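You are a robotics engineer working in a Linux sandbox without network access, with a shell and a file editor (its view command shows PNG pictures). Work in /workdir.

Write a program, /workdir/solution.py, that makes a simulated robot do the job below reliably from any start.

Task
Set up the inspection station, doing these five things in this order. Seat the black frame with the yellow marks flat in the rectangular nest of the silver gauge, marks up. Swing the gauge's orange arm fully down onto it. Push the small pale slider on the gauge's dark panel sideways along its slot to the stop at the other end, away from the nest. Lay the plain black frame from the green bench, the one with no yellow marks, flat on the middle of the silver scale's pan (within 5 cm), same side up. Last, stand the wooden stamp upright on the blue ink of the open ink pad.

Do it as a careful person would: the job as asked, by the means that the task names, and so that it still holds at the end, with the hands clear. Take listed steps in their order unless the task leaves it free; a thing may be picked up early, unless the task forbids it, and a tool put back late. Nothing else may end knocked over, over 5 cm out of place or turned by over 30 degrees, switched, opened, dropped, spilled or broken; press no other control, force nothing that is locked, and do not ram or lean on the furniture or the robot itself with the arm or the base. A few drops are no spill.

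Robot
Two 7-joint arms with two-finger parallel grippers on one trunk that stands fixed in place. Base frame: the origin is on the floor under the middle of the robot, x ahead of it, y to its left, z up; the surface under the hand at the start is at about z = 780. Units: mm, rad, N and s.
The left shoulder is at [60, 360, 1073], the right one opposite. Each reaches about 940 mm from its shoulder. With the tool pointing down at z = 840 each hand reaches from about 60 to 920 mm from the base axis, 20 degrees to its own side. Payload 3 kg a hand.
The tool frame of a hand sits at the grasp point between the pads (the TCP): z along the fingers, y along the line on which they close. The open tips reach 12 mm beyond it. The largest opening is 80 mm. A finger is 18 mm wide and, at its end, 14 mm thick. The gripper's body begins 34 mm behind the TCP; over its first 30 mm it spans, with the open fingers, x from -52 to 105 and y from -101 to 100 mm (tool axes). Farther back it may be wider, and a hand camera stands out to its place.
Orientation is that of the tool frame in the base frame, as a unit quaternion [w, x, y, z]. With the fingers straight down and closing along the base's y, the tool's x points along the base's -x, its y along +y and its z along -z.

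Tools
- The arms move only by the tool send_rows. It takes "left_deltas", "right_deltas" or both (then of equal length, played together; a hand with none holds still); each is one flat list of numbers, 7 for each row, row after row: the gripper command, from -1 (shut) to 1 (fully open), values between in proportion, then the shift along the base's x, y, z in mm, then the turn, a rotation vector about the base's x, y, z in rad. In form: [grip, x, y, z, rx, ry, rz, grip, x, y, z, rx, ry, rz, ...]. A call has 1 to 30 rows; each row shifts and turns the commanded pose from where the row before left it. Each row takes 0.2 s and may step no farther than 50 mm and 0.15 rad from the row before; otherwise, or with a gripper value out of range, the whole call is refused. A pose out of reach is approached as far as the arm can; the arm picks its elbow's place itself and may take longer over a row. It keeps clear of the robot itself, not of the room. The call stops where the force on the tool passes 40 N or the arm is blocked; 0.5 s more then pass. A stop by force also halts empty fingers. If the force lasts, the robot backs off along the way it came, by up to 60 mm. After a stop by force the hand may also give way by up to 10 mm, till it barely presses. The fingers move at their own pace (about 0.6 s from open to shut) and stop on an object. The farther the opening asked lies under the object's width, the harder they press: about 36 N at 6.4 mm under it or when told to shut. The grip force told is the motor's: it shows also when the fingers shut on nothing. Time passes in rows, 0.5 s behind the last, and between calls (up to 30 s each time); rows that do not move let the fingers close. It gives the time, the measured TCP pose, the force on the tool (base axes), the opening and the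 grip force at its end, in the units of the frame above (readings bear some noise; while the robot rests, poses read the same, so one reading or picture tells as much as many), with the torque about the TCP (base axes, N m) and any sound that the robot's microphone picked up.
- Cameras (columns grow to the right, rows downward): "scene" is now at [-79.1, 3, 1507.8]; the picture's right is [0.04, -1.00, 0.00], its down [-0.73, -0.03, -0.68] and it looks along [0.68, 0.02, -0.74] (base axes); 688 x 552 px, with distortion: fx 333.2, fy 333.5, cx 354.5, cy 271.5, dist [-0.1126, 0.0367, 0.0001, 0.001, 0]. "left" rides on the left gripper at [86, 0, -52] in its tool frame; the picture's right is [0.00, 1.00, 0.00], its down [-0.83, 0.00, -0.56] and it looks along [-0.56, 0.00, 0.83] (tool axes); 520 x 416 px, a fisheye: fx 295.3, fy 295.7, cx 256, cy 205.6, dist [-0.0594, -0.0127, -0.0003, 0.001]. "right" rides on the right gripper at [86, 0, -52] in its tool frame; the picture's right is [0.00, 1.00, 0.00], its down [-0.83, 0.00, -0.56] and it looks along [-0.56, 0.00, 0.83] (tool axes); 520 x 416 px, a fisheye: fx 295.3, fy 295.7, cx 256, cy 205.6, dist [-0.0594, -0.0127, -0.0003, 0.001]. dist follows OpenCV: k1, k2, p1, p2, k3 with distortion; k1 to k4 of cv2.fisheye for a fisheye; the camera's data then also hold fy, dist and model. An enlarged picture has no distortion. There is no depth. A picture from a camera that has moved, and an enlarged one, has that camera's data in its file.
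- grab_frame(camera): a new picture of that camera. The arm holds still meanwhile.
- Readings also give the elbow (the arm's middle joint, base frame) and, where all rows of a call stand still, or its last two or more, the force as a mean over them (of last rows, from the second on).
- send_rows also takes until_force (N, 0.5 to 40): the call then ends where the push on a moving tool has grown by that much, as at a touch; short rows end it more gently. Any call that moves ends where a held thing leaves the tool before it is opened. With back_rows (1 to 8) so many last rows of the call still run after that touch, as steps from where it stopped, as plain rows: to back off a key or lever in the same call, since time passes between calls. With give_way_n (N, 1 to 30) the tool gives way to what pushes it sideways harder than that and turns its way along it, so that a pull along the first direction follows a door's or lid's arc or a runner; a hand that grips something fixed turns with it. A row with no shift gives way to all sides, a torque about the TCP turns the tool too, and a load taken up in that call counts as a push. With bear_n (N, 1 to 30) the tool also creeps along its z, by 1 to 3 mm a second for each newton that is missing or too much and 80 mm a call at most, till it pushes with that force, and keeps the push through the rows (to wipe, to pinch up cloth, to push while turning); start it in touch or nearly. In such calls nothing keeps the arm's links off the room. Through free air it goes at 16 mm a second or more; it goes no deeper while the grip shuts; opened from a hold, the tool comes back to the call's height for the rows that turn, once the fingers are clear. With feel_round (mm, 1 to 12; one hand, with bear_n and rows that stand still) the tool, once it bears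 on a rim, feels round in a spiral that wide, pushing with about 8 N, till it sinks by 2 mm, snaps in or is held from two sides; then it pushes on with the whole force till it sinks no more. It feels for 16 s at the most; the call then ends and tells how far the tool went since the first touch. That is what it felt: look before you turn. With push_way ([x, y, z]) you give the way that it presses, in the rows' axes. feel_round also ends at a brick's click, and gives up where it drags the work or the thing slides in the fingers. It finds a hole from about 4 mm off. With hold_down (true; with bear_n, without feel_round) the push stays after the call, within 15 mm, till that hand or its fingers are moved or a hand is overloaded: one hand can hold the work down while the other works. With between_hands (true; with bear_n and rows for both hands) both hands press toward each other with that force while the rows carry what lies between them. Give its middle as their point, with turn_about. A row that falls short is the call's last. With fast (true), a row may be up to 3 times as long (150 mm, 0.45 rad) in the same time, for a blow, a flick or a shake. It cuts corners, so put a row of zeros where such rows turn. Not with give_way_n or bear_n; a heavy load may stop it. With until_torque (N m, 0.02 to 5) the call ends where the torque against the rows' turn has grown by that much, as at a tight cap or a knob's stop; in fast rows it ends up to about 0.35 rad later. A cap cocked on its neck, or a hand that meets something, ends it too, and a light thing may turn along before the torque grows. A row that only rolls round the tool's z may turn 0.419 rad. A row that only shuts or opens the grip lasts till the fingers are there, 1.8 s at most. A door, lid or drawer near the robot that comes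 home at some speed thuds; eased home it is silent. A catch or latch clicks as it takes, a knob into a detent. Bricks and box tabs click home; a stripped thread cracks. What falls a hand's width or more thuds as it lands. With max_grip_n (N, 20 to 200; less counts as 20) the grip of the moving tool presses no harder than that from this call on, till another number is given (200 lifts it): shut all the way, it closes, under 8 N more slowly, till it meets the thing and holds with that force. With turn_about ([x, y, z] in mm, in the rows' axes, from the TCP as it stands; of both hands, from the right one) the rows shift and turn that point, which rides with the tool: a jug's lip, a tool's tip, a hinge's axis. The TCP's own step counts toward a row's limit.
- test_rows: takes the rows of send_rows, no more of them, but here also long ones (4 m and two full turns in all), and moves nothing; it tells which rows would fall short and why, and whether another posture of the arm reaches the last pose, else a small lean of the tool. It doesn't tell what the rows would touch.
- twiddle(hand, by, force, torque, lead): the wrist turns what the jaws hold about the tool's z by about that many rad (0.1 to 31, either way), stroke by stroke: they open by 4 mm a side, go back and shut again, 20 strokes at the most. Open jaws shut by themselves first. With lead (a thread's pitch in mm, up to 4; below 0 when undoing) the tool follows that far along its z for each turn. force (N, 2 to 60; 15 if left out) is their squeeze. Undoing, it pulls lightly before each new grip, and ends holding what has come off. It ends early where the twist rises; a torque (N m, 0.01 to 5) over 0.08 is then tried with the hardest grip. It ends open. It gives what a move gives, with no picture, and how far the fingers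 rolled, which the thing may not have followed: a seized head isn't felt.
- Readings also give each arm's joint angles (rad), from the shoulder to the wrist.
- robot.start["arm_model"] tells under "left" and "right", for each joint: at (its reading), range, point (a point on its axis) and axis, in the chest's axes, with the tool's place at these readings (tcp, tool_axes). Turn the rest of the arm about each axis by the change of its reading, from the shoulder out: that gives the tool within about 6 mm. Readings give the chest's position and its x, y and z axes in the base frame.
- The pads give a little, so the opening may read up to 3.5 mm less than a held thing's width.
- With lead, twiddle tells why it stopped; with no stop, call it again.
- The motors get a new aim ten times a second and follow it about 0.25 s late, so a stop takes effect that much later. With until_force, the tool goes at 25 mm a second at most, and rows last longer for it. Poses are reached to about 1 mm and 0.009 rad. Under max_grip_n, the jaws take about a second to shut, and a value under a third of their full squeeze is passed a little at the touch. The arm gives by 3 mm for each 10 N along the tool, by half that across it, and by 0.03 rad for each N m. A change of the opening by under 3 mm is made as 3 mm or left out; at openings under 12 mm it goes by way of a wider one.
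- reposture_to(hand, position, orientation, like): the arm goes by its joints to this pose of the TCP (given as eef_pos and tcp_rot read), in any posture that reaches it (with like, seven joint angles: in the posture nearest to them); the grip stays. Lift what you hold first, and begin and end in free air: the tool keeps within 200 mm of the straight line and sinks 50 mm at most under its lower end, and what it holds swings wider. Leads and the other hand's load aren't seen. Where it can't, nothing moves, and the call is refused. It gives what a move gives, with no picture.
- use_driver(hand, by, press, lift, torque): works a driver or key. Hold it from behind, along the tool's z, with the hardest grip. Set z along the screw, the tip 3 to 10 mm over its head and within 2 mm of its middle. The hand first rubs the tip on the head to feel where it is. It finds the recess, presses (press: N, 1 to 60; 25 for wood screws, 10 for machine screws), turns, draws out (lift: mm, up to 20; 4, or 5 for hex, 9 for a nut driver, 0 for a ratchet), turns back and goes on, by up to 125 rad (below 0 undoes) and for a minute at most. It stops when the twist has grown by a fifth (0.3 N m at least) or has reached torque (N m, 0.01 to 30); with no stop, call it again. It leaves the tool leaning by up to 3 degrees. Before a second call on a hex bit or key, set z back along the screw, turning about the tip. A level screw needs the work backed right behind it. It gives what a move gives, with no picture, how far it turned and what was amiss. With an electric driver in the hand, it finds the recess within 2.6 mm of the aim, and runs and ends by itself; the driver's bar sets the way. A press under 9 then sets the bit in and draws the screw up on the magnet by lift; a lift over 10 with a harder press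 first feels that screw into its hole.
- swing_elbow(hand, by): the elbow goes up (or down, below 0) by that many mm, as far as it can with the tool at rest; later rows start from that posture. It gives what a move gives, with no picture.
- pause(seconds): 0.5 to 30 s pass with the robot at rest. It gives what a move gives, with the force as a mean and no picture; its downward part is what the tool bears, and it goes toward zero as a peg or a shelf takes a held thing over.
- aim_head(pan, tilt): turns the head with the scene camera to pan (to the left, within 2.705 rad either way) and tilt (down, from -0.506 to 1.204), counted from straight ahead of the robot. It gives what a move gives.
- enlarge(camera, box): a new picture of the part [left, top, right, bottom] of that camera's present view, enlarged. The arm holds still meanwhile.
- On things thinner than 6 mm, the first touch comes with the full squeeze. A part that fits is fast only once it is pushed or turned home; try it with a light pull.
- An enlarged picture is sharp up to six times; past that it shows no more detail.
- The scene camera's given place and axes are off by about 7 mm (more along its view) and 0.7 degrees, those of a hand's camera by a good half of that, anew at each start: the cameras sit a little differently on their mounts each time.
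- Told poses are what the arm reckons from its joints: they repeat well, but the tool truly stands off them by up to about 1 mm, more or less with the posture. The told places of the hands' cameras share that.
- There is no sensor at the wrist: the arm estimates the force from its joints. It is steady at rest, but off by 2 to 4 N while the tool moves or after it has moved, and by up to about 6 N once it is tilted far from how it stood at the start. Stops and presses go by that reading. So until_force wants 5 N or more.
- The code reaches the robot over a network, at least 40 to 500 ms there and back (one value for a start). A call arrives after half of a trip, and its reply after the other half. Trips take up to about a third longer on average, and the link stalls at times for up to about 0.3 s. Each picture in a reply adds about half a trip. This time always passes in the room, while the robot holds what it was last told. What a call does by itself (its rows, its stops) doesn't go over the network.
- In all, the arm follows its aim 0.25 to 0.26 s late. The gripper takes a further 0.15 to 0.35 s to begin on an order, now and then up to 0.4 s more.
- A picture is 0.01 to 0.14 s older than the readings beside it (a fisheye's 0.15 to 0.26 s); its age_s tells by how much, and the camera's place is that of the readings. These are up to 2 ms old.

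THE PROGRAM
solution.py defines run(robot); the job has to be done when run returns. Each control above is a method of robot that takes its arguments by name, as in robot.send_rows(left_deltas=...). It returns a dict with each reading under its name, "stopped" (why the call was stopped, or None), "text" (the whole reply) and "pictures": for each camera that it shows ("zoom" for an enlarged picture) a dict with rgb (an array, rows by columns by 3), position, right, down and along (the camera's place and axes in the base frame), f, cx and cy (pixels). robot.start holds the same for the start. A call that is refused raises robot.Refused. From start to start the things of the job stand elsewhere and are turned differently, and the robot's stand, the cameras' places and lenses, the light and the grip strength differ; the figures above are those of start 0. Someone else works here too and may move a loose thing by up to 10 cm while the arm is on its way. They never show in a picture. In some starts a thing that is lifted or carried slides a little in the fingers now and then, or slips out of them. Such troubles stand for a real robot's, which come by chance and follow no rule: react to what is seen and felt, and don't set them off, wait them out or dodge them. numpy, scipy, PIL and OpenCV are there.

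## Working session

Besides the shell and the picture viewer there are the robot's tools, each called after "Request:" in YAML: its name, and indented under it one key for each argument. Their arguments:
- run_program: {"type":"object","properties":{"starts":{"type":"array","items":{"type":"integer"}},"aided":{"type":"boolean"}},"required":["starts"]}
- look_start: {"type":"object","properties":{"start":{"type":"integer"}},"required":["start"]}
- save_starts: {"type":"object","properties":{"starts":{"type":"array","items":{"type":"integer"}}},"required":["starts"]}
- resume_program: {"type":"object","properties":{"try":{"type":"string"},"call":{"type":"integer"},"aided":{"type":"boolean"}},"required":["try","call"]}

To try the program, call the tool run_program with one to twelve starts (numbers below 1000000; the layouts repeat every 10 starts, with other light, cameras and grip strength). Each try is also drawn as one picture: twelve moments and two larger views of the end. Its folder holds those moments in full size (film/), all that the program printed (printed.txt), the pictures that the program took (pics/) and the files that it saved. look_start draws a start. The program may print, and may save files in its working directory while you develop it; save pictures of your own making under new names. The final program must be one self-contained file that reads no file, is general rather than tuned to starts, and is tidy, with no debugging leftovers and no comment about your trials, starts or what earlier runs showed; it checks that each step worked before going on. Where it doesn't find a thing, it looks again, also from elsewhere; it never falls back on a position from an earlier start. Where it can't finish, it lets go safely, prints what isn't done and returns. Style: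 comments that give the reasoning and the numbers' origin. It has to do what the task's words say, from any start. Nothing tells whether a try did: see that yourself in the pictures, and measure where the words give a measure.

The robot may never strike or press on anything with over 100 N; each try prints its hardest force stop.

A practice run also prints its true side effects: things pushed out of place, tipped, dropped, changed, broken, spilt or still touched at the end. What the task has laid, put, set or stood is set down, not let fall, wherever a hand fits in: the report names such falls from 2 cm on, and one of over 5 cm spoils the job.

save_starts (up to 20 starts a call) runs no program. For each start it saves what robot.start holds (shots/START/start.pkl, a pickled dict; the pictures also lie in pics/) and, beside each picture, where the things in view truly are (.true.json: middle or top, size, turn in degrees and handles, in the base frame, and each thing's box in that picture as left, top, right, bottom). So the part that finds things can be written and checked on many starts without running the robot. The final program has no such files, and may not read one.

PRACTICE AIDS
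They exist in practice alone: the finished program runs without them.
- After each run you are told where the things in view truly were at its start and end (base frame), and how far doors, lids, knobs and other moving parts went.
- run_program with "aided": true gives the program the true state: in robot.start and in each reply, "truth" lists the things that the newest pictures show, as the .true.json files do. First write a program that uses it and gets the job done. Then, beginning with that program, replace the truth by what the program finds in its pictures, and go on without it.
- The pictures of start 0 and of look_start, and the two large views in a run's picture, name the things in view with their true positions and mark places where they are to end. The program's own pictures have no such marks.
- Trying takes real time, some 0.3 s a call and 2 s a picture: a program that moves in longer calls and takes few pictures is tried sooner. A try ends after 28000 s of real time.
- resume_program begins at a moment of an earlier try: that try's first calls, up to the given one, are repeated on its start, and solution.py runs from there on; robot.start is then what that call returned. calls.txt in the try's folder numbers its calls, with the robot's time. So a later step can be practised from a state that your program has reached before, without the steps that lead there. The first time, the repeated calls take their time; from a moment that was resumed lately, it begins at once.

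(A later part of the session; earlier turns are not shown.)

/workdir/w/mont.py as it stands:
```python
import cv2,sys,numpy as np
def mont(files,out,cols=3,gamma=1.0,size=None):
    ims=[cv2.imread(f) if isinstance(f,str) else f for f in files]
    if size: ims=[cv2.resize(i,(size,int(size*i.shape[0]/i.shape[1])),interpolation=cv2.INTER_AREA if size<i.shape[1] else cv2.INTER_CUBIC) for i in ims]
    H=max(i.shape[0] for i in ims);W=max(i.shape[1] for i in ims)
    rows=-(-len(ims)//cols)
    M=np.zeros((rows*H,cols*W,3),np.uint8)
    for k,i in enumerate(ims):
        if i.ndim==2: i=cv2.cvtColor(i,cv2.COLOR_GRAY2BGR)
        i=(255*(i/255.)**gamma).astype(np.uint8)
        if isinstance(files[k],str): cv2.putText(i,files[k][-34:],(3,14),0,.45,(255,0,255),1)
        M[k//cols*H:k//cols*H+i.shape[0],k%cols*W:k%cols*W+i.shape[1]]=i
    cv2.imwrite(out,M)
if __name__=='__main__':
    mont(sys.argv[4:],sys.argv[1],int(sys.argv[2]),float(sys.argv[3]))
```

```bash
cd /workdir && cat src/e_job.py
```

```text
# ---------------------------------------------------------------- the job

Hold = namedtuple("Hold", "pose width opening cost")  # the tool in the thing's axes; the width there; the opening to go in with
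Plan = namedtuple("Plan", "cost arm hold goal")  # goal: the thing in the axes of what it is to stand on

ROUNDS = 7
HOVER = 40  # above a hold: the fingertips are then over the top of a frame, or of the stamp


def frame_holds():
    """Across the back wall, the tips 17 above the foot and so above the nest's fence.

    The middle of the wall twists the pads least. Off the middle and tilted, the
    hand keeps off a neighbour, or reaches a frame that lies close to the robot.
    """
    return [Hold(Pose((7 + along, -73.75, 29 - pitch / 10), hand_axes(yaw, pitch)), 2.5, 24, abs(along) / 4 - pitch / 2)
            for along in (0, -25, 25, -48, 48) for yaw in (0, 180) for pitch in (0, -10, -20)]


def stamp_holds():
    """By the ball of the handle, a little under its equator, from any side."""
    return [Hold(Pose((0, 0, 60), hand_axes(yaw, pitch)), 31, 60, abs(pitch) / 2 + abs(wrap(yaw, 90)) / 10)
            for yaw in range(0, 360, 30) for pitch in (0, -15, -30)]


class Job(Watch):
    def __init__(self, robot):
        super().__init__(robot)
        self.load = self.grasp = self.way_back = None  # the held thing, its pose in the tool, the tool where it was picked
        self.blocked = []  # tool poses that could not be got to
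        self.round = 0

    def obstacles(self, but):
        return np.vstack([pose(model.skin) for model, pose in self.placed_models(but)])

    # -- picking and placing

    def plan(self, thing, base, goals, holds):
        """The arm, hold and goal that leave the most room and reach for both ends of the way."""
        others, plans = self.obstacles(but=[thing]), []
        for hold in holds:
            fingers, start = gripper_model(hold.opening), thing.pose @ hold.pose
            room = min(HAND.gap(start, others), fingers.gap(start, others))
            tried = sum(np.linalg.norm(start.p - pose.p) < 12 and np.trace(start.R.T @ pose.R) > 2.9 for pose in self.blocked)
            for goal in goals:
                end = base.pose @ goal @ hold.pose
                gap = min(room, HAND.gap(end, others))
                for arm in self.arms:
                    slack = min(arm.slack(pose.shifted(up * Z)) for pose in (start, end) for up in (0, 80))
                    if slack > 0 and gap > 3:
                        twists = np.array([arm.polar(pose)[3] - arm.wrist_middle for pose in (start, end)])
                        cost = (hold.cost + max(40 - slack, 0) / 2 + 2 * max(20 - gap, 0) + 50 * tried
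                                + abs(twists[0] - twists[1]) / 30 + np.abs(twists).max() / 60 + 2 * (arm is not self.arm))
                        plans.append(Plan(cost, arm, hold, goal))
        for plan in sorted(plans, key=lambda plan: plan.cost)[:12]:
            arm, start, end = plan.arm, thing.pose @ plan.hold.pose, base.pose @ plan.goal @ plan.hold.pose
            self.use(arm)
            if arm.can_follow(arm.route(arm.tool, start) + arm.route(start, end, start.p[2] + 80)):
                return plan
        raise Trouble(f"no hand can take the {thing.name} to the {base.name}")

    def pick(self, thing, hold):
        arm = self.arm
        arm.opening = hold.opening
        arm.travel((thing.pose @ hold.pose).shifted(HOVER * Z))
        # The last look before the fingers go down: someone may have moved it meanwhile.
        view = arm.view()
        view.screens += self.placed_models(but=[thing])
        share, pose = self.measure(thing, thing.pose, view)
        target = pose @ hold.pose
        if share < FITS or np.linalg.norm(target.p + HOVER * Z - arm.tool.p) > 15:
            raise Trouble(f"the {thing.name} has moved")
        thing.pose = pose
        arm.move([target.shifted(HOVER * Z)], SLOW)
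        if arm.feel(target) and arm.tool.p[2] > target.p[2] + 3:
            self.blocked.append(target)
            raise Trouble(f"the hand met something on its way down to the {thing.name}")
        arm.grip(0, max_grip_n=200)
        self.load, self.grasp, self.way_back = thing, arm.tool.inv() @ pose, arm.tool
        if not self.holding(hold):
            self.load = None
            raise Trouble(f"the fingers did not close on the {thing.name}")

    def holding(self, hold):
        """The pads give, so the width may read up to 3.5 mm short; empty fingers read 0."""
        return max(hold.width - 6, 1) < self.arm.width < hold.width + 3

    def look_in_hand(self, hold):
        """Measures how the load sits in the fingers now, as it may slide in them."""
        arm, thing = self.arm, self.load
        view = arm.view()
        if not self.holding(hold):
            thing.pose, self.load = arm.tool @ self.grasp, None
            thing.pose = lying(*thing.pose.p[:2], self.level_under(thing, thing.pose), thing.pose.yaw)
            raise Trouble(f"the {thing.name} slipped out")
        fits = [fit(thing.model, arm.tool @ self.grasp, [view], FREE, reaches) for reaches in ((8, 5, 3, 2.5), (30, 20, 12, 8, 5, 3, 2.5))]
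        pose, share, _ = max(fits, key=lambda found: found[1])
        if share > FITS - .15:
            self.grasp = arm.tool.inv() @ pose
        thing.pose = arm.tool @ self.grasp
        return view

    def carry_route(self, end):
        """The lowest way to above a tool pose on which load and hand clear everything: a slip then falls least."""
        arm, thing = self.arm, self.load
        others = self.obstacles(but=[thing])
        hang = max(pose.p[2] - (pose @ self.grasp)(thing.model.skin)[:, 2].min() for pose in (arm.tool, end))
        body = Model([(HIDDEN, *np.column_stack([thing.model.low.min(0), thing.model.high.max(0)]).ravel())], spacing=500)
        # The small things about the bench, which have no models, are up to 46 high.
        for above in range(60, 130, 10):
            route = arm.route(arm.tool, end, BENCH + above + hang)[:-1]
            poses = [pose for a, b in zip(route, route[1:]) for pose in arm.between(a, b, NEAR)]
            if all(body.gap(pose @ self.grasp, others) > 12 and HAND.gap(pose, others) > 12 for pose in poses):
                break
        return route

    def put(self, base, goal, hold):
        arm, thing = self.arm, self.load

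        def target():
            return base.pose @ goal @ self.grasp.inv()

        arm.move([arm.tool.shifted(25 * Z)], SLOW)
        self.look_in_hand(hold)
        for _ in range(5):
            arm.move(self.carry_route(target()))
            view = self.look_in_hand(hold)
            # The gauge is screwed down; the scale and the pad may have been moved meanwhile.
            if base is not self.gauge and not self.spot(base, view):
                self.look_from_higher(base, hold)
            elif np.linalg.norm((target().p - arm.tool.p)[:2]) < 12:
                break
        else:
            raise Trouble(f"the {base.name} does not stay in its place")
        # A frame that lands on the nest's fence is off by little more than its play: try round about.
        for x, y in ((0, 0), (0, 3), (0, -3), (3, 0), (-3, 0), (3, 3), (-3, -3), (3, -3), (-3, 3)):
            arm.move([arm.tool.shifted((target().p[2] + 22 - arm.tool.p[2]) * Z)], SLOW)
            self.look_in_hand(hold)
            arm.move([target().shifted((x, y, 20))], SLOW)
            arm.feel(target().shifted((x, y, -8)))
            self.look_in_hand(hold)
            if arm.tool.p[2] < target().p[2] + 5:
                return self.release(hold.opening)
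        raise Trouble(f"the {thing.name} met something before it was down")

    def look_from_higher(self, base, hold):
        """Searches for the goal with the load in hand, where the load hides less of the bench."""
        arm = self.arm
        for twist in (0, 50):
            polar = arm.polar(arm.tool)
            polar[[0, 2]] = np.clip(polar[0], *TURNING_RING), CRUISE + 30
            polar[3] -= twist * np.sign(polar[3] - arm.wrist_middle)
            arm.move(arm.route(arm.tool, arm.from_polar(polar)))
            if self.spot(base, self.look_in_hand(hold)):
                return
        raise Trouble(f"the {base.name} is not where it was")

    def release(self, opening):
        arm = self.arm
        self.load.pose, self.load = arm.tool @ self.grasp, None
        arm.grip(opening)
        arm.move([arm.tool.shifted(HOVER * Z)], SLOW)
        arm.opening = 80  # wide open, the fingers hide least from the camera

    def recover(self):
        """After trouble: a load goes back to where it was picked, and the hand draws back open."""
        arm = self.arm
        if self.load and arm.width < 1:
            thing, self.load = self.load, None
            pose = arm.tool @ self.grasp
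            thing.pose = lying(*pose.p[:2], self.level_under(thing, pose), pose.yaw)
        if self.load:
            arm.send(arm.rows([*self.carry_route(self.way_back), self.way_back.shifted(20 * Z)], NEAR))
            arm.feel(arm.tool.shifted((self.way_back.p[2] - 15 - arm.tool.p[2]) * Z))
            self.release(arm.width + 22)
        elif arm:
            arm.grip(min(arm.width + 22, 80))
            if arm.tool.p[2] < CRUISE + 70:
                arm.send(arm.rows([arm.tool.nudged([0, 0, -50, 0, 0, 0])], SLOW))

    def bring(self, thing, base, goals, holds, is_there):
        self.find(base)
        view = self.find(thing)
        if is_there(base.pose.inv() @ thing.pose, view):
            return True
        plan = self.plan(thing, base, goals, holds)
        self.pick(thing, plan.hold)
        self.put(base, plan.goal, plan.hold)
        return False

    def lies_flat(self, thing, view):
        """With one edge up on the fence, a frame tilts by over 4 degrees and its middle is 7 mm high."""
        pose, _, _ = fit(thing.model, thing.pose, [view], FREE)
        return pose.tilt < 3 and abs(pose.p[2] - self.level_under(thing, pose)) < 5

    # -- the five steps: each tells whether a look shows it done, and else has a go at it

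    def seat_marked_frame(self):
        # Back wall toward the robot: the arm's pin then lands on the yellow bar.
        return self.bring(self.marked, self.gauge, [lying(0, 0, NEST_FLOOR, -90)], frame_holds(),
                          lambda at, view: np.abs(at.p[:2]).max() < 6 and abs(wrap(at.yaw + 90)) < 5 and self.lies_flat(self.marked, view))

    def lower_lever(self):
        angle = self.read_lever(bearing=(-32, -32, 60)[self.round % 3])
        if angle < 3:
            return True
        arm = self.arm

        def hold_at(angle):
            """At the bar's tip, below the knob. The hand turns less than the bar, which rolls between the pads."""
            raised = np.clip(angle / 85, 0, 1)
            return Pose(self.hinge(angle)((-157 - 3 * raised, 0, 8 - 8 * raised)), hand_axes(self.gauge.pose.yaw, 35 + 25 * raised))

        back = [0, 0, -65, 0, 0, 0]
        arm.opening = 44
        arm.travel(hold_at(angle).nudged(back))
        if arm.feel(hold_at(angle)):
            raise Trouble("the hand met something on its way to the gauge's arm")
        arm.grip(0, max_grip_n=20)
        if not 17 < arm.width < 26:  # the bar is 22 wide
            raise Trouble("the fingers did not close on the gauge's arm")
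        # It is held all the way, as it would fall the last third.
        arm.move([hold_at(on) for on in np.linspace(angle, 0, int(angle / 4) + 2)[1:]], SLOW, tolerance=15)
        arm.feel(hold_at(-3), force=10 + 5 * self.round)
        self.lever_angle = 0.0
        arm.grip(44)
        arm.move([arm.tool.nudged(back)], SLOW)
        return False

    def push_slider(self):
        travel = self.read_slider(bearing=(0, 25, -25)[self.round % 3])
        if travel > SLIDER_TRAVEL - 2.5:
            return True
        # The sides of the shut fingers push, so that the wide hand lies along the gauge's arm, not across it.
        others, ways = self.obstacles(but=[]), []
        for yaw in (90, -90):
            for lean in (0, 12, 24):
                axes = turn(Y, -lean) @ hand_axes(yaw)
                tips = 12 * np.cos(np.radians(lean)) + 14 * np.sin(np.radians(lean))
                # Tips 6 under the slider's top and 4 over the panel; its half width and a finger's make 15.5.
                touch = self.gauge.pose @ Pose(SLIDER + (0, 15.5 - travel, tips - 6), axes)
                start = touch.shifted(self.gauge.pose.R @ (7 * Y))
                end = touch.shifted(self.gauge.pose.R @ Y * (travel - SLIDER_TRAVEL - 4 - 2 * self.round))
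                gap = HAND.gap(start, others)
                for arm in self.arms:
                    slack = min(arm.slack(pose) for pose in (start.shifted(HOVER * Z), end))
                    if slack > 0 and gap > 3:
                        ways.append((lean / 3 + max(40 - slack, 0) / 2 + 2 * max(20 - gap, 0) + 2 * (arm is not self.arm), arm, start, end))
        if not ways:
            raise Trouble("no hand can get at the slider")
        _, arm, start, end = min(ways, key=lambda way: way[0])
        self.use(arm)
        arm.opening = 0
        arm.travel(start.shifted(HOVER * Z))
        if arm.feel(start):
            raise Trouble("the hand met something on its way to the slider")
        arm.feel(end, force=32)  # a slider takes up to 25 N
        arm.move([arm.tool.shifted(unit(start.p - end.p) * 6), arm.tool.shifted(unit(start.p - end.p) * 6 + HOVER * Z)], SLOW, tolerance=15)
        arm.opening = 80
        return False

    def lay_plain_frame(self):
        return self.bring(self.plain, self.scale, [lying(*PAN, yaw) for yaw in range(0, 360, 90)], frame_holds(),
                          lambda at, view: np.linalg.norm((at.p - PAN)[:2]) < 30 and self.lies_flat(self.plain, view))

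    def stand_stamp(self):
        def on_ink(at, view):
            corners = at([(x, y, 0) for x in (-31, 31) for y in (-16, 16)])
            return np.all(np.abs(corners[:, :2]) < (48, 29)) and at.tilt < 8

        return self.bring(self.stamp, self.pad, [lying(0, 0, INK_TOP, yaw) for yaw in (0, 180)], stamp_holds(), on_ink)

    def carry_out(self, step):
        for self.round in range(ROUNDS):
            try:
                if step():
                    return True
            except (Trouble, self.robot.Refused) as trouble:
                print(f"Trying again: {trouble}.")
                self.recover()
        return False


def run(robot):
    job = Job(robot)
    steps = [("seat the marked frame in the nest", job.seat_marked_frame),
             ("swing the gauge's arm down", job.lower_lever),
             ("push the slider to its stop", job.push_slider),
             ("lay the plain frame on the scale", job.lay_plain_frame),
             ("stand the stamp on the ink", job.stand_stamp)]
    try:
        job.survey(job.things)
        while steps and job.carry_out(steps[0][1]):
            steps.pop(0)
        job.rest()
    except (Trouble, robot.Refused) as trouble:
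        print(f"Stopped: {trouble}.")
    print("Not done: " + "; ".join(name for name, _ in steps) + "." if steps else "All five steps are done.")
```

```bash
cd /workdir && cat w/dbg.py w/lib.py w/sumlog.py w/build.py; ls; ls -d runs/* 2>/dev/null | tail -20
```

```text
# ---- development tail: logs to log.txt, saves views
import time as _t, pickle as _pk, traceback as _tb
_L=open('log.txt','w');_T={};_S={'t':0,'n':0}
def _log(*a): print(f"[{_S['t']:.0f}s #{_S['n']}]",*a,file=_L,flush=True)
def _f(v): return '('+' '.join(f'{x:.1f}' for x in np.ravel(v))+')'
def _pp(p): return 'None' if p is None else _f([*p.p,p.yaw,p.tilt])
def _truth(things):
    for k in list(_T): _T[k]=(_T[k][0],'old')
    for t in things:
        n=t['name']
        if n=='gauge nest':_T['gauge']=([*t['top'][:2],780,t['yaw']+90,0],'')
        if n=='kitchen scale pan':_T['scale']=([t['top'][0]-18,t['top'][1],780,t['yaw']+90,0],'')
        if n=='ink pad' and 'top' in t:_T['ink pad']=([*t['top'][:2],780,t['yaw'],0],'')
        if n in('gauge arm','gauge switch'):_T[n]=(t['now'],'')
        for a,b in(('yellow-marked master frame','marked frame'),('plastic frame','plain frame'),('rubber stamp','stamp')):
            if n==a:_T[b]=([*t['centre'],t['yaw'],t.get('tilt',0)],'')
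def _e(th,p):
    if th.name not in _T or p is None:return ''
    t,o=_T[th.name];c=p((0,0,{'marked frame':18,'plain frame':18,'stamp':39}.get(th.name,0)))
    return 'ERR'+o+_f([*(c-t[:3]),wrap(p.yaw-t[3],180 if th.name in('stamp','ink pad') else 360),p.tilt-t[4]])
class _R:
    def __init__(s,r): s._r=r
    def __getattr__(s,k):
        f=getattr(s._r,k)
        if k in('start','Refused'):return f
        def g(**kw):
            _S['n']+=1
            r=f(**kw);_S['t']=r.get('time_s',_S['t'])
            if k=='grab_frame' and 'truth' in r:_truth(r['truth'])
            if k=='test_rows' and 'every row is in reach' not in r:_log('TEST',r['text'][:260])
            if k=='send_rows':
                h='left' if 'left_deltas' in kw else 'right';o={a:b for a,b in kw.items() if 'deltas' not in a}
                snd={a:b for a,b in r.items() if 'sound' in a or 'hear' in a}
                if o or r['stopped'] or snd or np.linalg.norm(r[h+'_wrist_force'])>12:_log('  rows',h,o,r['stopped'],r[h+'_eef_pos'],'F',r[h+'_wrist_force'],'w',r[h+'_width'],snd)
            return r
        return g
def _wrap(cls,name,after):
    f=getattr(cls,name)
    def g(s,*a,**k):
        try:r=f(s,*a,**k)
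        except Trouble as e:
            _log(name,'TROUBLE',e);raise
        after(s,r,*a);return r
    setattr(cls,name,g)
_V=[]
def _view(s,r):
    _V.append(1);_pk.dump((r.lens,s.mount,s.tool.p,s.tool.R,s.width,{t.name:t.pose and (t.pose.p,t.pose.R) for t in _J.things},dict(_T),_J.load and (_J.load.name,_J.grasp.p,_J.grasp.R),_J.lever_angle),open(f'v{_S["n"]:03d}.pkl','wb'))
_wrap(Arm,'view',_view)
_wrap(Watch,'survey',lambda s,r,th:_log('survey',*[f'{t.name}{_e(t,t.pose) or _pp(t.pose)}' for t in th]))
_wrap(Watch,'calibrate',lambda s,r,a:_log('calib',a.side,_f(a.mount),_e(s.gauge,s.gauge.pose)))
_wrap(Watch,'measure',lambda s,r,th,g,v:_log('  measure',th.name,f'{r[0]:.2f}',_pp(r[1]),_e(th,r[1])))
_wrap(Watch,'spot',lambda s,r,th,v:r or _log('  spot FAILED',th.name))
_wrap(Watch,'read_lever',lambda s,r,*a:_log('lever',round(r,1),_T.get('gauge arm')))
_wrap(Watch,'read_slider',lambda s,r,*a:_log('slider',round(r,1),_T.get('gauge switch')))
_wrap(Job,'plan',lambda s,r,*a:_log('plan',a[0].name,round(r.cost),r.arm.side,_f(r.hold.pose.p),'from',_f(r.arm.polar(a[0].pose@r.hold.pose)),'to',_f(r.arm.polar(a[1].pose@r.goal@r.hold.pose))))
_wrap(Job,'carry_route',lambda s,r,*a:_log('  carry z',round(r[0].p[2])))
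_wrap(Job,'look_in_hand',lambda s,r,h:_log('  inhand',f'{_F[-2]:.2f} {_F[-1]:.2f}','d',_pp(h.pose@s.grasp),'at',_pp(s.load.pose),_e(s.load,s.load.pose),'w',s.arm.width))
_wrap(Job,'lies_flat',lambda s,r,*a:_log('flat',r,_pp(_P[-1])))
for _n in('pick','put','lower_lever','push_slider','recover'):_wrap(Job,_n,lambda s,r,*a,_n=_n:_log(_n,'->',r))
_fit=fit;_F=[];_P=[]
def fit(*a,**k):
    r=_fit(*a,**k);_F.append(r[1]);_P.append(r[0]);return r
_init=Job.__init__
def _i(s,r):
    global _J;_J=s;_init(s,r)
Job.__init__=_i
_run=run
def run(robot):
    t=_t.time()
    try:_run(_R(robot))
    finally:_log('END real',round(_t.time()-t))
import sys,glob,json,pickle,os
sys.path.insert(0,'/workdir/w')
for _f in sorted(glob.glob('/workdir/src/[0a-y]_*.py')): exec(compile(open(_f).read(),_f,'exec'))
from mont import mont
from dev import load
def draw(view,model,pose,g=.7,s=1):
    im=(255*(np.asarray(view.lens['rgb'])[...,::-1]/255.)**g).astype('uint8').copy()
    if s!=1: im=cv2.resize(im,None,fx=s,fy=s,interpolation=cv2.INTER_CUBIC)
    for m,p in (zip(model,pose) if isinstance(model,list) else [(model,pose)]):
        pts,n,k=m.outline(p,view);px=view.pixels(p(pts));off=find_edges(view,px,n,k,2.5)
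        for q,o in zip(px,off): cv2.circle(im,tuple(int(round(v*16)) for v in (q+.5)*s-.5),16,(0,255,0) if abs(o)<1.5 else (0,0,255),-1,cv2.LINE_AA,4)
    return im
def tool_of(r,h):
    q=r[h+'_tcp_rot'];return Pose(r[h+'_eef_pos'],Rotation.from_quat([*q[1:],q[0]]).as_matrix())
def true_poses(things):
    T={}
    for t in things:
        n=t['name']
        if n=='gauge nest':T['gauge']=lying(*t['top'][:2],780,t['yaw']+90)
        if n=='kitchen scale pan':T['scale']=lying(t['top'][0]-18,t['top'][1],780,t['yaw']+90)
        if n=='ink pad' and 'top' in t:T['ink pad']=lying(*t['top'][:2],780,t['yaw'])
        for a,b,h in(('yellow-marked master frame','marked frame',18),('plastic frame','plain frame',18),('rubber stamp','stamp',39)):
            if n==a:T[b]=lying(*t['centre'][:2],t['centre'][2]-h,t['yaw'])
    return T
def err(name,p,t):
    return np.r_[p.p-t.p,wrap(p.yaw-t.yaw,180 if name in('stamp','ink pad') else 360)]
HALF={'marked frame':18,'plain frame':18,'stamp':39}
class Shot:
    def __init__(s,run,n):
        d=glob.glob(f'/workdir/runs/*{run}')[0]
        s.lens,s.mount,p,R,s.width,poses,s.T,s.load,s.lever=pickle.load(open(f'{d}/v{n:03d}.pkl','rb'))
        s.tool=Pose(p,R);s.poses={k:v and Pose(*v) for k,v in poses.items()}
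        s.view=View(s.lens,s.mount);s.view.screens=[(gripper_model(s.width),s.tool)]
    def true(s,n):
        t=s.T[n][0];return lying(t[0],t[1],t[2]-HALF.get(n,0),t[3])
TH={t.name:t for t in make_things()}
def crop(im,view,P,half,s,out=520):
    c=(view.pixels(np.array([P]))[0]+.5)*s-.5
    return cv2.resize(cv2.getRectSubPix(im,(int(2*half*s),)*2,tuple(map(float,c))),(out,out),interpolation=cv2.INTER_AREA)
def grid(ims,cols,f='a.png'):
    h=max(i.shape[0] for i in ims);w=max(i.shape[1] for i in ims)
    ims=[cv2.copyMakeBorder(i,0,h-i.shape[0],0,w-i.shape[1],cv2.BORDER_CONSTANT) for i in ims]
    ims+=[ims[0]*0]*(-len(ims)%cols)
    cv2.imwrite('/workdir/w/'+f,np.vstack([np.hstack(ims[i:i+cols]) for i in range(0,len(ims),cols)]))
import sys,glob,re,numpy as np
runs=sorted(glob.glob('/workdir/runs/%s_*'%(sys.argv[1] if len(sys.argv)>1 else sorted(glob.glob('/workdir/runs/*'))[-1].split('/')[-1][:3])))
for d in runs:
    print('==',d.split('/')[-1],open(d+'/printed.txt').read().strip().split('\n')[-1][:100])
    try:L=open(d+'/log.txt').read().split('\n')
    except FileNotFoundError:continue
    last=None;brief=[];out=[];CAP=int(sys.argv[2]) if len(sys.argv)>2 else 8
    for l,nx in zip(L,L[1:]+['']):
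        k=l.split('] ',1)[-1].strip();show=False
        e=re.search(r'ERR\(([^)]*)\)',l);e=np.abs(np.array(e[1].split(),float)) if e else np.zeros(5)
        if k.startswith('measure'):
            sh=float(re.search(r' (\d\.\d\d) ',k)[1]);show=sh<.75 or e[:3].max()>3.5 or e[3:].max()>3
            if nx.split(']')[0]==l.split(']')[0] and 'measure' in nx:show=False
            last=k[:22]
        elif k.startswith('inhand'):
            sh=max(map(float,k.split()[1:3]));dd=np.array(re.search(r'd \(([^)]*)\)',k)[1].split(),float);show=sh<.7 or e[:3].max()>3.5 or e[3:].max()>3 or np.abs(dd).max()>4.5
        elif k.startswith('lever') or k.startswith('slider'):brief.append(re.sub(r"[(),']",'',k).strip())
        elif k.startswith('plan'):brief.append(' '.join(k.split(' from')[0].replace(' frame','').split()[1:5]))
        elif k.startswith('calib'):brief.append('cal'+k.split('ERR')[-1].replace(' 0.0','')) if 'ERR' in k else 0
        elif k.startswith('END'):brief.append(l)
        elif k.startswith('rows'):show=('as much as was asked' not in k and ' None [' not in k) or ('heard' in k and 'click' not in k)
        elif k.startswith('flat'):show='False' in k
        if (show or re.search('TROUBLE|FAILED|TEST',k)) and 'did not arrive (stopped' not in k:out.append(re.sub(r'; the commanded pose.*?(?=\[)|stopped in row \d+ \(\w+ hand\): ',' ',l)[:170])
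    for l in out[:CAP]:print('  ',l)
    print('   ',f'(+{len(out)-CAP})' if len(out)>CAP else '',' | '.join(brief)[:330])
import glob,sys
src=''.join(open(f).read() for f in sorted(glob.glob('/workdir/src/[0a-y]_*.py')))
for tail in sys.argv[1:]: src+='\n\n'+open(f'/workdir/w/{tail}.py').read()
open('/workdir/solution.py','w').write(src); compile(src,'solution.py','exec'); print(len(src.splitlines()),'lines')
pics
runs
shots
solution.py
src
start0
w
runs/002_start0
runs/003_start0
runs/004_start0
runs/005_start0
runs/006_start3
runs/006_start7
runs/006_start8
runs/007_start0
runs/008_start1
runs/008_start2
runs/008_start3
runs/008_start4
runs/008_start5
runs/008_start6
runs/008_start7
runs/008_start8
runs/008_start9
```

```bash
cd /workdir && for s in 2 5 7; do echo == $s; grep -nE "left the tool|plan |pick|put|recover|inhand|carry z|TROUBLE" runs/008_start$s/log.txt | cut -c1-190 | head -70; done
```

```text
== 2
7:[44s #20] plan marked frame 5 left (7.0 -73.8 29.0) from (523.8 -28.4 809.0 -163.6 -0.0 0.0) to (706.8 -22.9 821.0 -67.0 -0.0 0.0)
11:[60s #26] pick -> None
12:[62s #28]   inhand 0.94 0.94 d (-0.0 -0.2 0.2 0.2 0.8) at (512.6 36.8 805.2 167.8 0.8) ERR(-0.7 -0.3 1.2 -0.2 0.8) w 2.4
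13:[62s #28]   carry z 871
14:[71s #31]   inhand 0.93 0.93 d (0.1 -0.1 0.9 0.2 1.1) at (784.3 92.8 842.6 -89.8 0.6) ERR(-0.7 -0.4 1.6 0.2 -0.4) w 2.4
15:[73s #33]   inhand 0.93 0.93 d (-0.3 -0.5 0.5 0.5 0.9) at (783.7 93.0 814.1 -89.5 0.4) ERR(-0.4 -0.1 1.1 0.5 -0.6) w 2.4
17:[76s #36]   inhand 0.91 0.90 d (-0.0 -0.1 0.3 0.1 1.2) at (786.0 91.9 793.1 -90.2 0.6) ERR(-0.1 -0.3 1.1 -0.2 0.6) w 2.4
18:[80s #38] put -> None
50:[197s #79] plan plain frame 23 right (-18.0 -73.8 31.0) from (252.5 44.5 811.0 15.1 -20.0 0.0) to (711.9 8.7 829.0 81.3 -20.0 0.0)
54:[210s #85] pick -> None
55:[212s #87]   inhand 0.78 0.77 d (-0.6 0.4 0.3 -0.1 0.7) at (294.8 -235.3 804.6 -120.1 0.8) ERR(0.1 -0.4 0.6 -0.1 0.8) w 2.4
56:[212s #87]   carry z 872
57:[215s #88]   rows right {} stopped in row 12 (right hand): the held thing left the tool; the commanded pose is now the measured one [367.7, -100.0, 872.9] F [1.1, -0.9, -1.2] w 0.0 {}
58:[215s #88] put TROUBLE the right arm did not arrive (stopped in row 12 (right hand): the held thing left the tool; the commanded pose is now the measured one)
59:[219s #90] recover -> None
64:[228s #96] plan plain frame 3 right (7.0 -73.8 29.0) from (366.1 45.3 809.0 10.6 -0.0 0.0) to (708.4 6.7 827.0 83.3 -0.0 0.0)
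68:[240s #102] pick -> None
69:[242s #104]   inhand 0.85 0.90 d (1.2 0.9 1.4 -0.0 1.4) at (383.0 -136.5 805.9 -124.3 1.6) ERR(0.5 -0.6 1.9 -0.3 0.6) w 2.4
70:[242s #104]   carry z 870
71:[250s #107]   inhand 0.90 0.90 d (1.6 -0.9 2.2 1.0 0.9) at (835.5 -270.2 845.3 -89.1 0.7) ERR(-0.6 -0.4 2.3 0.9 -0.3) w 2.4
73:[253s #109]   inhand 0.87 0.95 d (1.3 -0.9 2.5 1.0 1.6) at (835.2 -270.1 821.6 -89.2 0.2) ERR(-0.8 -0.1 2.6 0.8 -0.8) w 2.4
75:[256s #112]   inhand 1.00 1.00 d (2.7 0.8 0.4 -0.1 1.8) at (840.2 -272.7 800.2 -91.3 1.7) ERR(0.7 -1.4 1.2 -0.3 0.7) w 2.4
76:[259s #114] put -> None
86:[285s #126] plan stamp 16 right (0.0 0.0 60.0) from (447.8 56.1 840.0 65.1 -15.0 0.0) to (774.8 70.2 854.0 185.4 -15.0 0.0)
90:[297s #132] pick -> None
91:[299s #134]   inhand 0.92 0.92 d (-1.9 0.2 2.2 -3.3 2.0) at (307.7 11.7 806.8 28.1 2.3) ERR(0.2 -0.8 0.8 0.1 0.3) w 30.3
92:[299s #134]   carry z 896
93:[301s #135]   rows right {} stopped in row 8 (right hand): the held thing left the tool; the commanded pose is now the measured one [304.0, 37.0, 896.6] F [0.4, -1.4, -0.7] w 0.0 {}
94:[301s #135] put TROUBLE the right arm did not arrive (stopped in row 8 (right hand): the held thing left the tool; the commanded pose is now the measured one)
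95:[305s #137] recover -> None
109:[368s #172] plan stamp 15 right (0.0 0.0 60.0) from (462.7 63.0 840.0 103.3 -15.0 0.0) to (774.7 70.2 854.0 185.4 -15.0 0.0)
111:[376s #175] pick TROUBLE the stamp has moved
112:[380s #177] recover -> None
119:[403s #187] plan stamp 15 right (0.0 0.0 60.0) from (462.9 63.1 840.0 103.3 -15.0 0.0) to (774.4 70.2 854.0 185.4 -15.0 0.0)
121:[411s #190] pick TROUBLE the stamp has moved
122:[415s #192] recover -> None
136:[480s #227] plan stamp 15 right (0.0 0.0 60.0) from (462.6 63.1 840.0 103.5 -15.0 -0.0) to (774.3 70.2 854.0 185.4 -15.0 0.0)
138:[488s #230] pick TROUBLE the stamp has moved
139:[492s #232] recover -> None
154:[557s #267] plan stamp 15 right (0.0 0.0 60.0) from (462.1 63.0 840.0 103.4 -15.0 0.0) to (774.7 70.1 854.0 185.4 -15.0 0.0)
156:[565s #270] pick TROUBLE the stamp has moved
157:[569s #272] recover -> None
164:[592s #282] plan stamp 15 right (0.0 0.0 60.0) from (462.9 63.1 840.0 103.8 -15.0 0.0) to (774.4 70.2 854.0 185.4 -15.0 0.0)
166:[600s #285] pick TROUBLE the stamp has moved
167:[604s #287] recover -> None
174:[626s #297] plan stamp 15 right (0.0 0.0 60.0) from (462.0 63.0 840.0 103.7 -15.0 0.0) to (774.7 70.1 854.0 185.4 -15.0 0.0)
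176:[635s #300] pick TROUBLE the stamp has moved
177:[638s #302] recover -> None
== 5
7:[45s #18] plan marked frame 6 left (7.0 -73.8 29.0) from (668.6 -37.5 809.0 50.8 -0.0 0.0) to (706.6 -22.9 821.0 -67.2 -0.0 0.0)
11:[61s #24] pick -> None
12:[62s #25]   rows left {} stopped in row 5 (left hand): the held thing left the tool; the commanded pose is now the measured one [589.7, -45.9, 834.2] F [-0.4, -0.6, -0.3] w 0.0 {}
13:[62s #25] put TROUBLE the left arm did not arrive (stopped in row 5 (left hand): the held thing left the tool; the commanded pose is now the measured one)
14:[67s #27] recover -> None
19:[77s #33] plan marked frame 6 left (7.0 -73.8 29.0) from (668.7 -37.6 809.0 50.6 -0.0 0.0) to (706.7 -22.9 821.0 -67.1 -0.0 0.0)
23:[92s #39] pick -> None
24:[94s #41]   inhand 0.96 0.96 d (-0.6 0.3 1.6 -0.2 0.7) at (567.0 24.2 805.2 12.6 0.7) ERR(-0.9 0.4 1.2 -0.4 0.7) w 2.5
25:[94s #41]   carry z 869
26:[105s #43]   rows left {} stopped in row 14 (left hand): the held thing left the tool; the commanded pose is now the measured one [710.4, 83.2, 869.1] F [0.1, -0.9, -0.3] w 0.0 {}
27:[105s #43] put TROUBLE the left arm did not arrive (stopped in row 14 (left hand): the held thing left the tool; the commanded pose is now the measured one)
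28:[109s #45] recover -> None
61:[233s #86] plan plain frame 16 right (7.0 -73.8 31.0) from (273.4 -6.1 811.0 24.7 -20.0 0.0) to (708.5 6.7 829.0 -96.6 -20.0 0.0)
65:[248s #92] pick -> None
66:[250s #94]   inhand 0.92 0.92 d (0.8 0.5 1.7 0.2 0.6) at (301.6 -320.1 806.8 18.7 0.8) ERR(0.6 0.2 1.7 -0.3 0.8) w 2.5
67:[250s #94]   carry z 871
68:[261s #97]   inhand 0.98 0.98 d (1.4 0.2 3.5 0.6 2.1) at (836.6 -271.7 843.7 -89.3 1.3) ERR(1.0 -0.8 3.7 0.7 0.3) w 2.5
71:[264s #99]   inhand 0.98 0.98 d (1.6 -0.1 3.6 0.7 2.2) at (836.8 -271.9 818.5 -89.3 1.4) ERR(0.2 -0.9 3.5 0.7 0.4) w 2.5
73:[268s #102]   inhand 0.98 0.98 d (1.1 -0.2 1.9 0.1 0.6) at (837.1 -270.2 802.7 -90.7 1.7) ERR(0.5 -1.2 1.7 0.3 -0.3) w 2.5
74:[272s #104] put -> None
84:[297s #115] plan stamp 11 left (0.0 0.0 60.0) from (590.7 -55.1 840.0 54.2 -15.0 0.0) to (290.8 5.2 854.0 -8.4 -15.0 0.0)
88:[310s #121] pick -> None
89:[312s #123]   inhand 0.95 0.95 d (0.4 0.1 0.2 0.3 1.9) at (398.7 -124.1 805.5 86.4 1.9) ERR(-0.5 0.0 0.5 -0.6 1.9) w 29.9
90:[312s #123]   carry z 897
91:[317s #124]   rows left {} stopped in row 17 (left hand): the held thing left the tool; the commanded pose is now the measured one [479.8, 116.6, 897.4] F [-0.9, -0.9, 0.5] w 20.0 {}
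92:[317s #124] put TROUBLE the left arm did not arrive (stopped in row 17 (left hand): the held thing left the tool; the commanded pose is now the measured one)
93:[317s #124]   carry z 897
95:[328s #128] recover -> None
111:[382s #151] recover -> None
128:[444s #183] recover -> None
145:[507s #215] recover -> None
162:[569s #247] recover -> None
179:[644s #279] recover -> None
196:[704s #308] recover -> None
== 7
7:[43s #20] plan marked frame 22 right (7.0 -73.8 30.0) from (286.4 11.7 810.0 76.7 -10.0 0.0) to (678.8 16.6 822.0 73.5 -10.0 0.0)
11:[58s #26] pick -> None
12:[59s #28]   inhand 0.99 0.86 d (-1.1 0.4 1.8 0.1 0.3) at (415.3 -296.4 806.8 -91.6 0.2) ERR(-0.6 -0.4 1.8 0.4 0.2) w 2.4
13:[59s #28]   carry z 878
14:[65s #30]   inhand 0.98 0.98 d (-1.3 0.0 1.9 0.1 0.4) at (784.1 -159.8 849.6 -90.2 0.4) ERR(0.2 -0.7 0.6 -0.2 0.4) w 2.4
15:[68s #32]   inhand 0.92 0.92 d (-1.2 0.4 1.2 0.1 0.2) at (784.7 -158.8 813.1 -90.3 0.2) ERR(-0.3 -0.8 0.1 -0.3 0.2) w 2.4
17:[71s #35]   inhand 0.98 0.97 d (1.3 -1.0 4.0 -1.2 2.4) at (782.6 -161.0 795.6 -91.1 2.2) ERR(-0.8 -2.7 3.6 -1.1 2.2) w 2.4
18:[72s #37]   inhand 0.95 0.95 d (-0.2 -0.2 2.6 -0.8 1.2) at (783.4 -159.8 809.3 -90.7 1.0) ERR(-0.4 -1.6 2.3 -0.7 1.0) w 2.4
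20:[76s #40]   inhand 0.99 0.98 d (-1.3 0.5 2.8 0.1 0.2) at (786.1 -154.0 798.6 -89.1 2.3) ERR(-0.5 -1.3 1.6 -0.1 -0.7) w 2.4
21:[79s #42] put -> None
26:[89s #48] plan marked frame 1 right (7.0 -73.8 29.0) from (672.3 16.6 843.8 74.9 3.1 3.8) to (678.5 16.6 821.0 73.5 -0.0 0.0)
28:[98s #51] pick TROUBLE the marked frame has moved
29:[102s #53] recover -> None
34:[110s #59] plan marked frame 1 right (7.0 -73.8 29.0) from (672.7 16.7 843.9 74.4 2.5 3.8) to (678.8 16.6 821.0 73.5 -0.0 0.0)
38:[125s #65] pick -> None
39:[127s #67]   inhand 0.40 0.32 d (-0.4 -0.4 0.2 0.1 0.3) at (780.4 -155.0 832.1 -89.5 5.1) ERR(2.8 -1.7 23.0 0.5 -4.9) w 1.4
40:[127s #67]   carry z 884
41:[128s #68]   rows right {} stopped in row 5 (right hand): the held thing left the tool; the commanded pose is now the measured one [709.9, -165.7, 885.1] F [0.0, -2.7, -2.3] w 0.0 {}
42:[128s #68] put TROUBLE the right arm did not arrive (stopped in row 5 (right hand): the held thing left the tool; the commanded pose is now the measured one)
43:[132s #70] recover -> None
48:[140s #76] plan marked frame 5 right (7.0 -73.8 29.0) from (664.4 17.4 837.3 71.6 -0.0 6.2) to (678.6 16.6 821.0 73.5 -0.0 0.0)
52:[155s #82] pick -> None
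53:[157s #84]   inhand 0.88 0.89 d (-0.8 1.5 -0.8 -0.7 0.6) at (766.1 -154.1 823.8 -91.7 6.8) ERR(1.2 -1.1 -0.4 -0.7 -0.2) w 2.4
54:[157s #84]   carry z 888
55:[159s #86]   inhand 0.91 0.82 d (-0.8 1.1 -1.4 0.1 0.6) at (783.6 -158.5 857.8 -89.3 0.4) ERR(0.4 -0.5 -0.2 -0.3 0.4) w 2.4
56:[162s #88]   inhand 0.96 0.96 d (-1.3 1.8 -1.5 -0.1 0.7) at (784.5 -158.9 814.4 -89.5 0.4) ERR(1.4 0.0 -0.6 -0.5 0.4) w 2.4
58:[165s #91]   inhand 0.94 0.95 d (-1.3 2.1 -0.9 -0.3 1.0) at (784.7 -158.4 791.8 -89.6 0.3) ERR(1.7 -0.5 -0.2 -0.6 0.3) w 2.4
59:[169s #93] put -> None
91:[257s #126] plan plain frame 4 right (7.0 -73.8 29.0) from (341.0 -17.3 809.0 18.3 -0.0 0.0) to (722.2 -13.5 827.0 103.6 -0.0 0.0)
95:[271s #132] pick -> None
96:[273s #134]   inhand 0.98 0.98 d (-0.4 1.3 1.2 -0.0 1.2) at (394.1 -537.2 806.0 -178.8 1.0) ERR(-0.9 -1.5 1.0 0.2 1.0) w 2.4
97:[273s #134]   carry z 869
98:[282s #137]   inhand 0.93 0.93 d (0.1 0.0 3.0 -0.1 2.0) at (834.1 -521.3 844.5 -89.7 0.9) ERR(0.4 -0.3 2.5 0.3 -0.1) w 2.4
100:[285s #139]   inhand 0.90 0.90 d (-0.0 -0.1 2.9 -0.1 2.0) at (834.1 -521.2 818.6 -89.7 0.9) ERR(0.4 -0.3 2.6 0.3 -0.1) w 2.4
102:[288s #142]   inhand 0.87 0.87 d (0.1 1.6 1.0 -0.5 1.5) at (839.2 -521.3 801.2 -90.4 1.2) ERR(1.9 -0.0 1.2 -0.4 -0.8) w 2.4
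103:[292s #144] put -> None
114:[337s #162] plan stamp 6 left (0.0 0.0 60.0) from (600.2 -69.6 840.0 28.4 -0.0 0.0) to (545.5 -53.3 854.0 -49.5 -0.0 0.0)
118:[352s #168] pick -> None
119:[354s #170]   inhand 0.97 0.97 d (-0.4 0.4 0.8 -0.1 1.4) at (271.2 -201.8 804.9 49.1 1.8) ERR(1.3 0.4 -0.2 0.1 0.8) w 30.0
120:[354s #170]   carry z 897
121:[359s #172]   inhand 0.93 0.93 d (-0.3 0.4 0.8 -0.3 1.8) at (386.1 -76.9 838.7 -12.8 0.2) ERR(1.2 0.1 0.7 0.2 -1.8) w 30.0
124:[362s #174]   inhand 0.96 0.96 d (-0.1 0.3 0.9 -0.3 1.7) at (386.4 -77.1 815.3 -12.8 0.1) ERR(0.5 -0.1 0.3 0.2 -1.9) w 30.0
126:[365s #177]   inhand 0.82 0.81 d (-0.6 -1.1 1.1 -0.2 3.3) at (386.3 -78.1 795.0 -12.3 1.8) ERR(0.8 0.0 1.0 -0.3 0.8) w 30.0
127:[368s #179] put -> None
```

```bash
cd /workdir && sed -n 5,60p runs/008_start7/log.txt | cut -c1-200; ls runs/008_start7 | head -80 | tr '\n' ' '
```

```text
[43s #19]   measure marked frame 0.32 (402.4 -296.6 780.0 -91.8 0.0) ERR(-12.6 -0.6 0.0 0.2 0.0)
[43s #19]   measure marked frame 0.97 (414.3 -296.8 780.0 -91.6 0.0) ERR(-0.7 -0.8 0.0 0.4 0.0)
[43s #20] plan marked frame 22 right (7.0 -73.8 30.0) from (286.4 11.7 810.0 76.7 -10.0 0.0) to (678.8 16.6 822.0 73.5 -10.0 0.0)
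[52s #23]   measure marked frame 0.97 (415.2 -296.8 780.0 -91.5 0.0) ERR(0.2 -0.8 0.0 0.5 0.0)
[56s #25]   rows right {'until_force': 8} None [341.4, -302.3, 809.7] F [0.7, -1.0, -2.1] w 24.0 {}
[58s #26]   rows right {'max_grip_n': 200} None [341.3, -302.4, 809.6] F [0.4, -1.2, -2.4] w 2.4 {}
[58s #26] pick -> None
[59s #28]   inhand 0.99 0.86 d (-1.1 0.4 1.8 0.1 0.3) at (415.3 -296.4 806.8 -91.6 0.2) ERR(-0.6 -0.4 1.8 0.4 0.2) w 2.4
[59s #28]   carry z 878
[65s #30]   inhand 0.98 0.98 d (-1.3 0.0 1.9 0.1 0.4) at (784.1 -159.8 849.6 -90.2 0.4) ERR(0.2 -0.7 0.6 -0.2 0.4) w 2.4
[68s #32]   inhand 0.92 0.92 d (-1.2 0.4 1.2 0.1 0.2) at (784.7 -158.8 813.1 -90.3 0.2) ERR(-0.3 -0.8 0.1 -0.3 0.2) w 2.4
[71s #34]   rows right {'until_force': 8} stopped in row 5 (right hand): the force on the tool changed by as much as was asked; the commanded pose now lies on the row's line, as far along as the tool 
[71s #35]   inhand 0.98 0.97 d (1.3 -1.0 4.0 -1.2 2.4) at (782.6 -161.0 795.6 -91.1 2.2) ERR(-0.8 -2.7 3.6 -1.1 2.2) w 2.4
[72s #37]   inhand 0.95 0.95 d (-0.2 -0.2 2.6 -0.8 1.2) at (783.4 -159.8 809.3 -90.7 1.0) ERR(-0.4 -1.6 2.3 -0.7 1.0) w 2.4
[76s #39]   rows right {'until_force': 8} stopped in row 4 (right hand): the force on the tool changed by as much as was asked; the commanded pose now lies on the row's line, as far along as the tool 
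[76s #40]   inhand 0.99 0.98 d (-1.3 0.5 2.8 0.1 0.2) at (786.1 -154.0 798.6 -89.1 2.3) ERR(-0.5 -1.3 1.6 -0.1 -0.7) w 2.4
[79s #42] put -> None
[86s #45]   measure gauge 0.93 (783.8 -158.6 780.0 0.2 0.0) ERR(-1.2 -0.6 0.0 0.2 0.0)
[86s #45]   measure gauge 0.93 (783.8 -158.6 780.0 0.2 0.0) ERR(-1.2 -0.6 0.0 0.2 0.0)
[89s #47]   measure marked frame 0.78 (775.6 -157.0 810.4 -88.5 4.9) ERR(-9.2 -4.0 13.4 0.5 1.9)
[89s #47]   measure marked frame 0.77 (780.8 -152.8 802.6 -89.5 2.8) ERR(-4.6 0.5 5.6 -0.5 -0.2)
[89s #48] plan marked frame 1 right (7.0 -73.8 29.0) from (672.3 16.6 843.8 74.9 3.1 3.8) to (678.5 16.6 821.0 73.5 -0.0 0.0)
[98s #51]   measure marked frame 0.95 (786.5 -153.2 796.5 -88.8 3.0) ERR(0.6 -0.1 -0.5 0.2 0.0)
[98s #51] pick TROUBLE the marked frame has moved
[102s #53] recover -> None
[108s #56]   measure gauge 0.93 (784.0 -158.6 780.0 0.1 0.0) ERR(-1.0 -0.6 0.0 0.1 0.0)
[108s #56]   measure gauge 0.93 (784.0 -158.6 780.0 0.1 0.0) ERR(-1.0 -0.6 0.0 0.1 0.0)
[110s #58]   measure marked frame 0.75 (775.1 -157.0 811.6 -88.6 5.1) ERR(-9.6 -4.0 14.6 0.4 2.1)
[110s #58]   measure marked frame 0.78 (775.9 -157.2 810.4 -88.9 4.6) ERR(-8.9 -4.0 13.4 0.1 1.6)
[110s #59] plan marked frame 1 right (7.0 -73.8 29.0) from (672.7 16.7 843.9 74.4 2.5 3.8) to (678.8 16.6 821.0 73.5 -0.0 0.0)
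[120s #62]   measure marked frame 0.81 (780.0 -154.9 807.1 -89.6 5.2) ERR(-4.5 -1.5 10.0 -0.6 2.2)
[124s #64]   rows right {'until_force': 8} None [709.4, -164.1, 841.6] F [0.7, -1.7, -0.7] w 24.2 {}
[125s #65]   rows right {'max_grip_n': 200} None [709.4, -164.0, 841.7] F [0.7, -1.7, -0.5] w 1.7 {}
[125s #65] pick -> None
[127s #67]   inhand 0.40 0.32 d (-0.4 -0.4 0.2 0.1 0.3) at (780.4 -155.0 832.1 -89.5 5.1) ERR(2.8 -1.7 23.0 0.5 -4.9) w 1.4
[127s #67]   carry z 884
[128s #68]   rows right {} stopped in row 5 (right hand): the held thing left the tool; the commanded pose is now the measured one [709.9, -165.7, 885.1] F [0.0, -2.7, -2.3] w 0.0 {}
[128s #68] put TROUBLE the right arm did not arrive (stopped in row 5 (right hand): the held thing left the tool; the commanded pose is now the measured one)
[132s #70] recover -> None
[138s #73]   measure gauge 0.92 (783.9 -158.6 780.0 0.2 0.0) ERR(-1.1 -0.6 0.0 0.2 0.0)
[138s #73]   measure gauge 0.92 (783.9 -158.6 780.0 0.2 0.0) ERR(-1.1 -0.6 0.0 0.2 0.0)
[140s #75]   measure marked frame 0.25 (781.1 -160.7 792.0 -87.3 0.0) ERR(14.1 -6.7 -8.0 3.7 -6.0)
[140s #75]   measure marked frame 0.87 (764.0 -155.0 800.5 -91.0 6.2) ERR(-1.1 -1.1 0.4 0.0 0.2)
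[140s #76] plan marked frame 5 right (7.0 -73.8 29.0) from (664.4 17.4 837.3 71.6 -0.0 6.2) to (678.6 16.6 821.0 73.5 -0.0 0.0)
[150s #79]   measure marked frame 0.91 (765.0 -155.5 801.0 -91.0 6.5) ERR(0.1 -1.4 0.9 -0.0 0.5)
[154s #81]   rows right {'until_force': 8} None [695.2, -160.9, 838.5] F [0.9, -0.7, -4.0] w 25.0 {}
[155s #82]   rows right {'max_grip_n': 200} None [695.1, -160.9, 837.5] F [0.3, 1.6, -1.7] w 2.4 {}
[155s #82] pick -> None
[157s #84]   inhand 0.88 0.89 d (-0.8 1.5 -0.8 -0.7 0.6) at (766.1 -154.1 823.8 -91.7 6.8) ERR(1.2 -1.1 -0.4 -0.7 -0.2) w 2.4
[157s #84]   carry z 888
[159s #86]   inhand 0.91 0.82 d (-0.8 1.1 -1.4 0.1 0.6) at (783.6 -158.5 857.8 -89.3 0.4) ERR(0.4 -0.5 -0.2 -0.3 0.4) w 2.4
[162s #88]   inhand 0.96 0.96 d (-1.3 1.8 -1.5 -0.1 0.7) at (784.5 -158.9 814.4 -89.5 0.4) ERR(1.4 0.0 -0.6 -0.5 0.4) w 2.4
[165s #90]   rows right {'until_force': 8} stopped in row 5 (right hand): the force on the tool changed by as much as was asked; the commanded pose now lies on the row's line, as far along as the tool
[165s #91]   inhand 0.94 0.95 d (-1.3 2.1 -0.9 -0.3 1.0) at (784.7 -158.4 791.8 -89.6 0.3) ERR(1.7 -0.5 -0.2 -0.6 0.3) w 2.4
[169s #93] put -> None
[175s #96]   measure gauge 0.93 (783.6 -158.5 780.0 0.2 0.0) ERR(-1.4 -0.5 0.0 0.2 0.0)
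calls.txt film film.png log.txt pics printed.txt solution.py v006.pkl v008.pkl v010.pkl v012.pkl v015.pkl v017.pkl v019.pkl v023.pkl v028.pkl v030.pkl v032.pkl v035.pkl v037.pkl v040.pkl v045.pkl v047.pkl v051.pkl v056.pkl v058.pkl v062.pkl v067.pkl v073.pkl v075.pkl v079.pkl v084.pkl v086.pkl v088.pkl v091.pkl v096.pkl v098.pkl v100.pkl v111.pkl v113.pkl v121.pkl v123.pkl v125.pkl v129.pkl v134.pkl v137.pkl v139.pkl v142.pkl v147.pkl v149.pkl v151.pkl v153.pkl v156.pkl v158.pkl v161.pkl v165.pkl v170.pkl v172.pkl v174.pkl v177.pkl v182.pkl v184.pkl 
```

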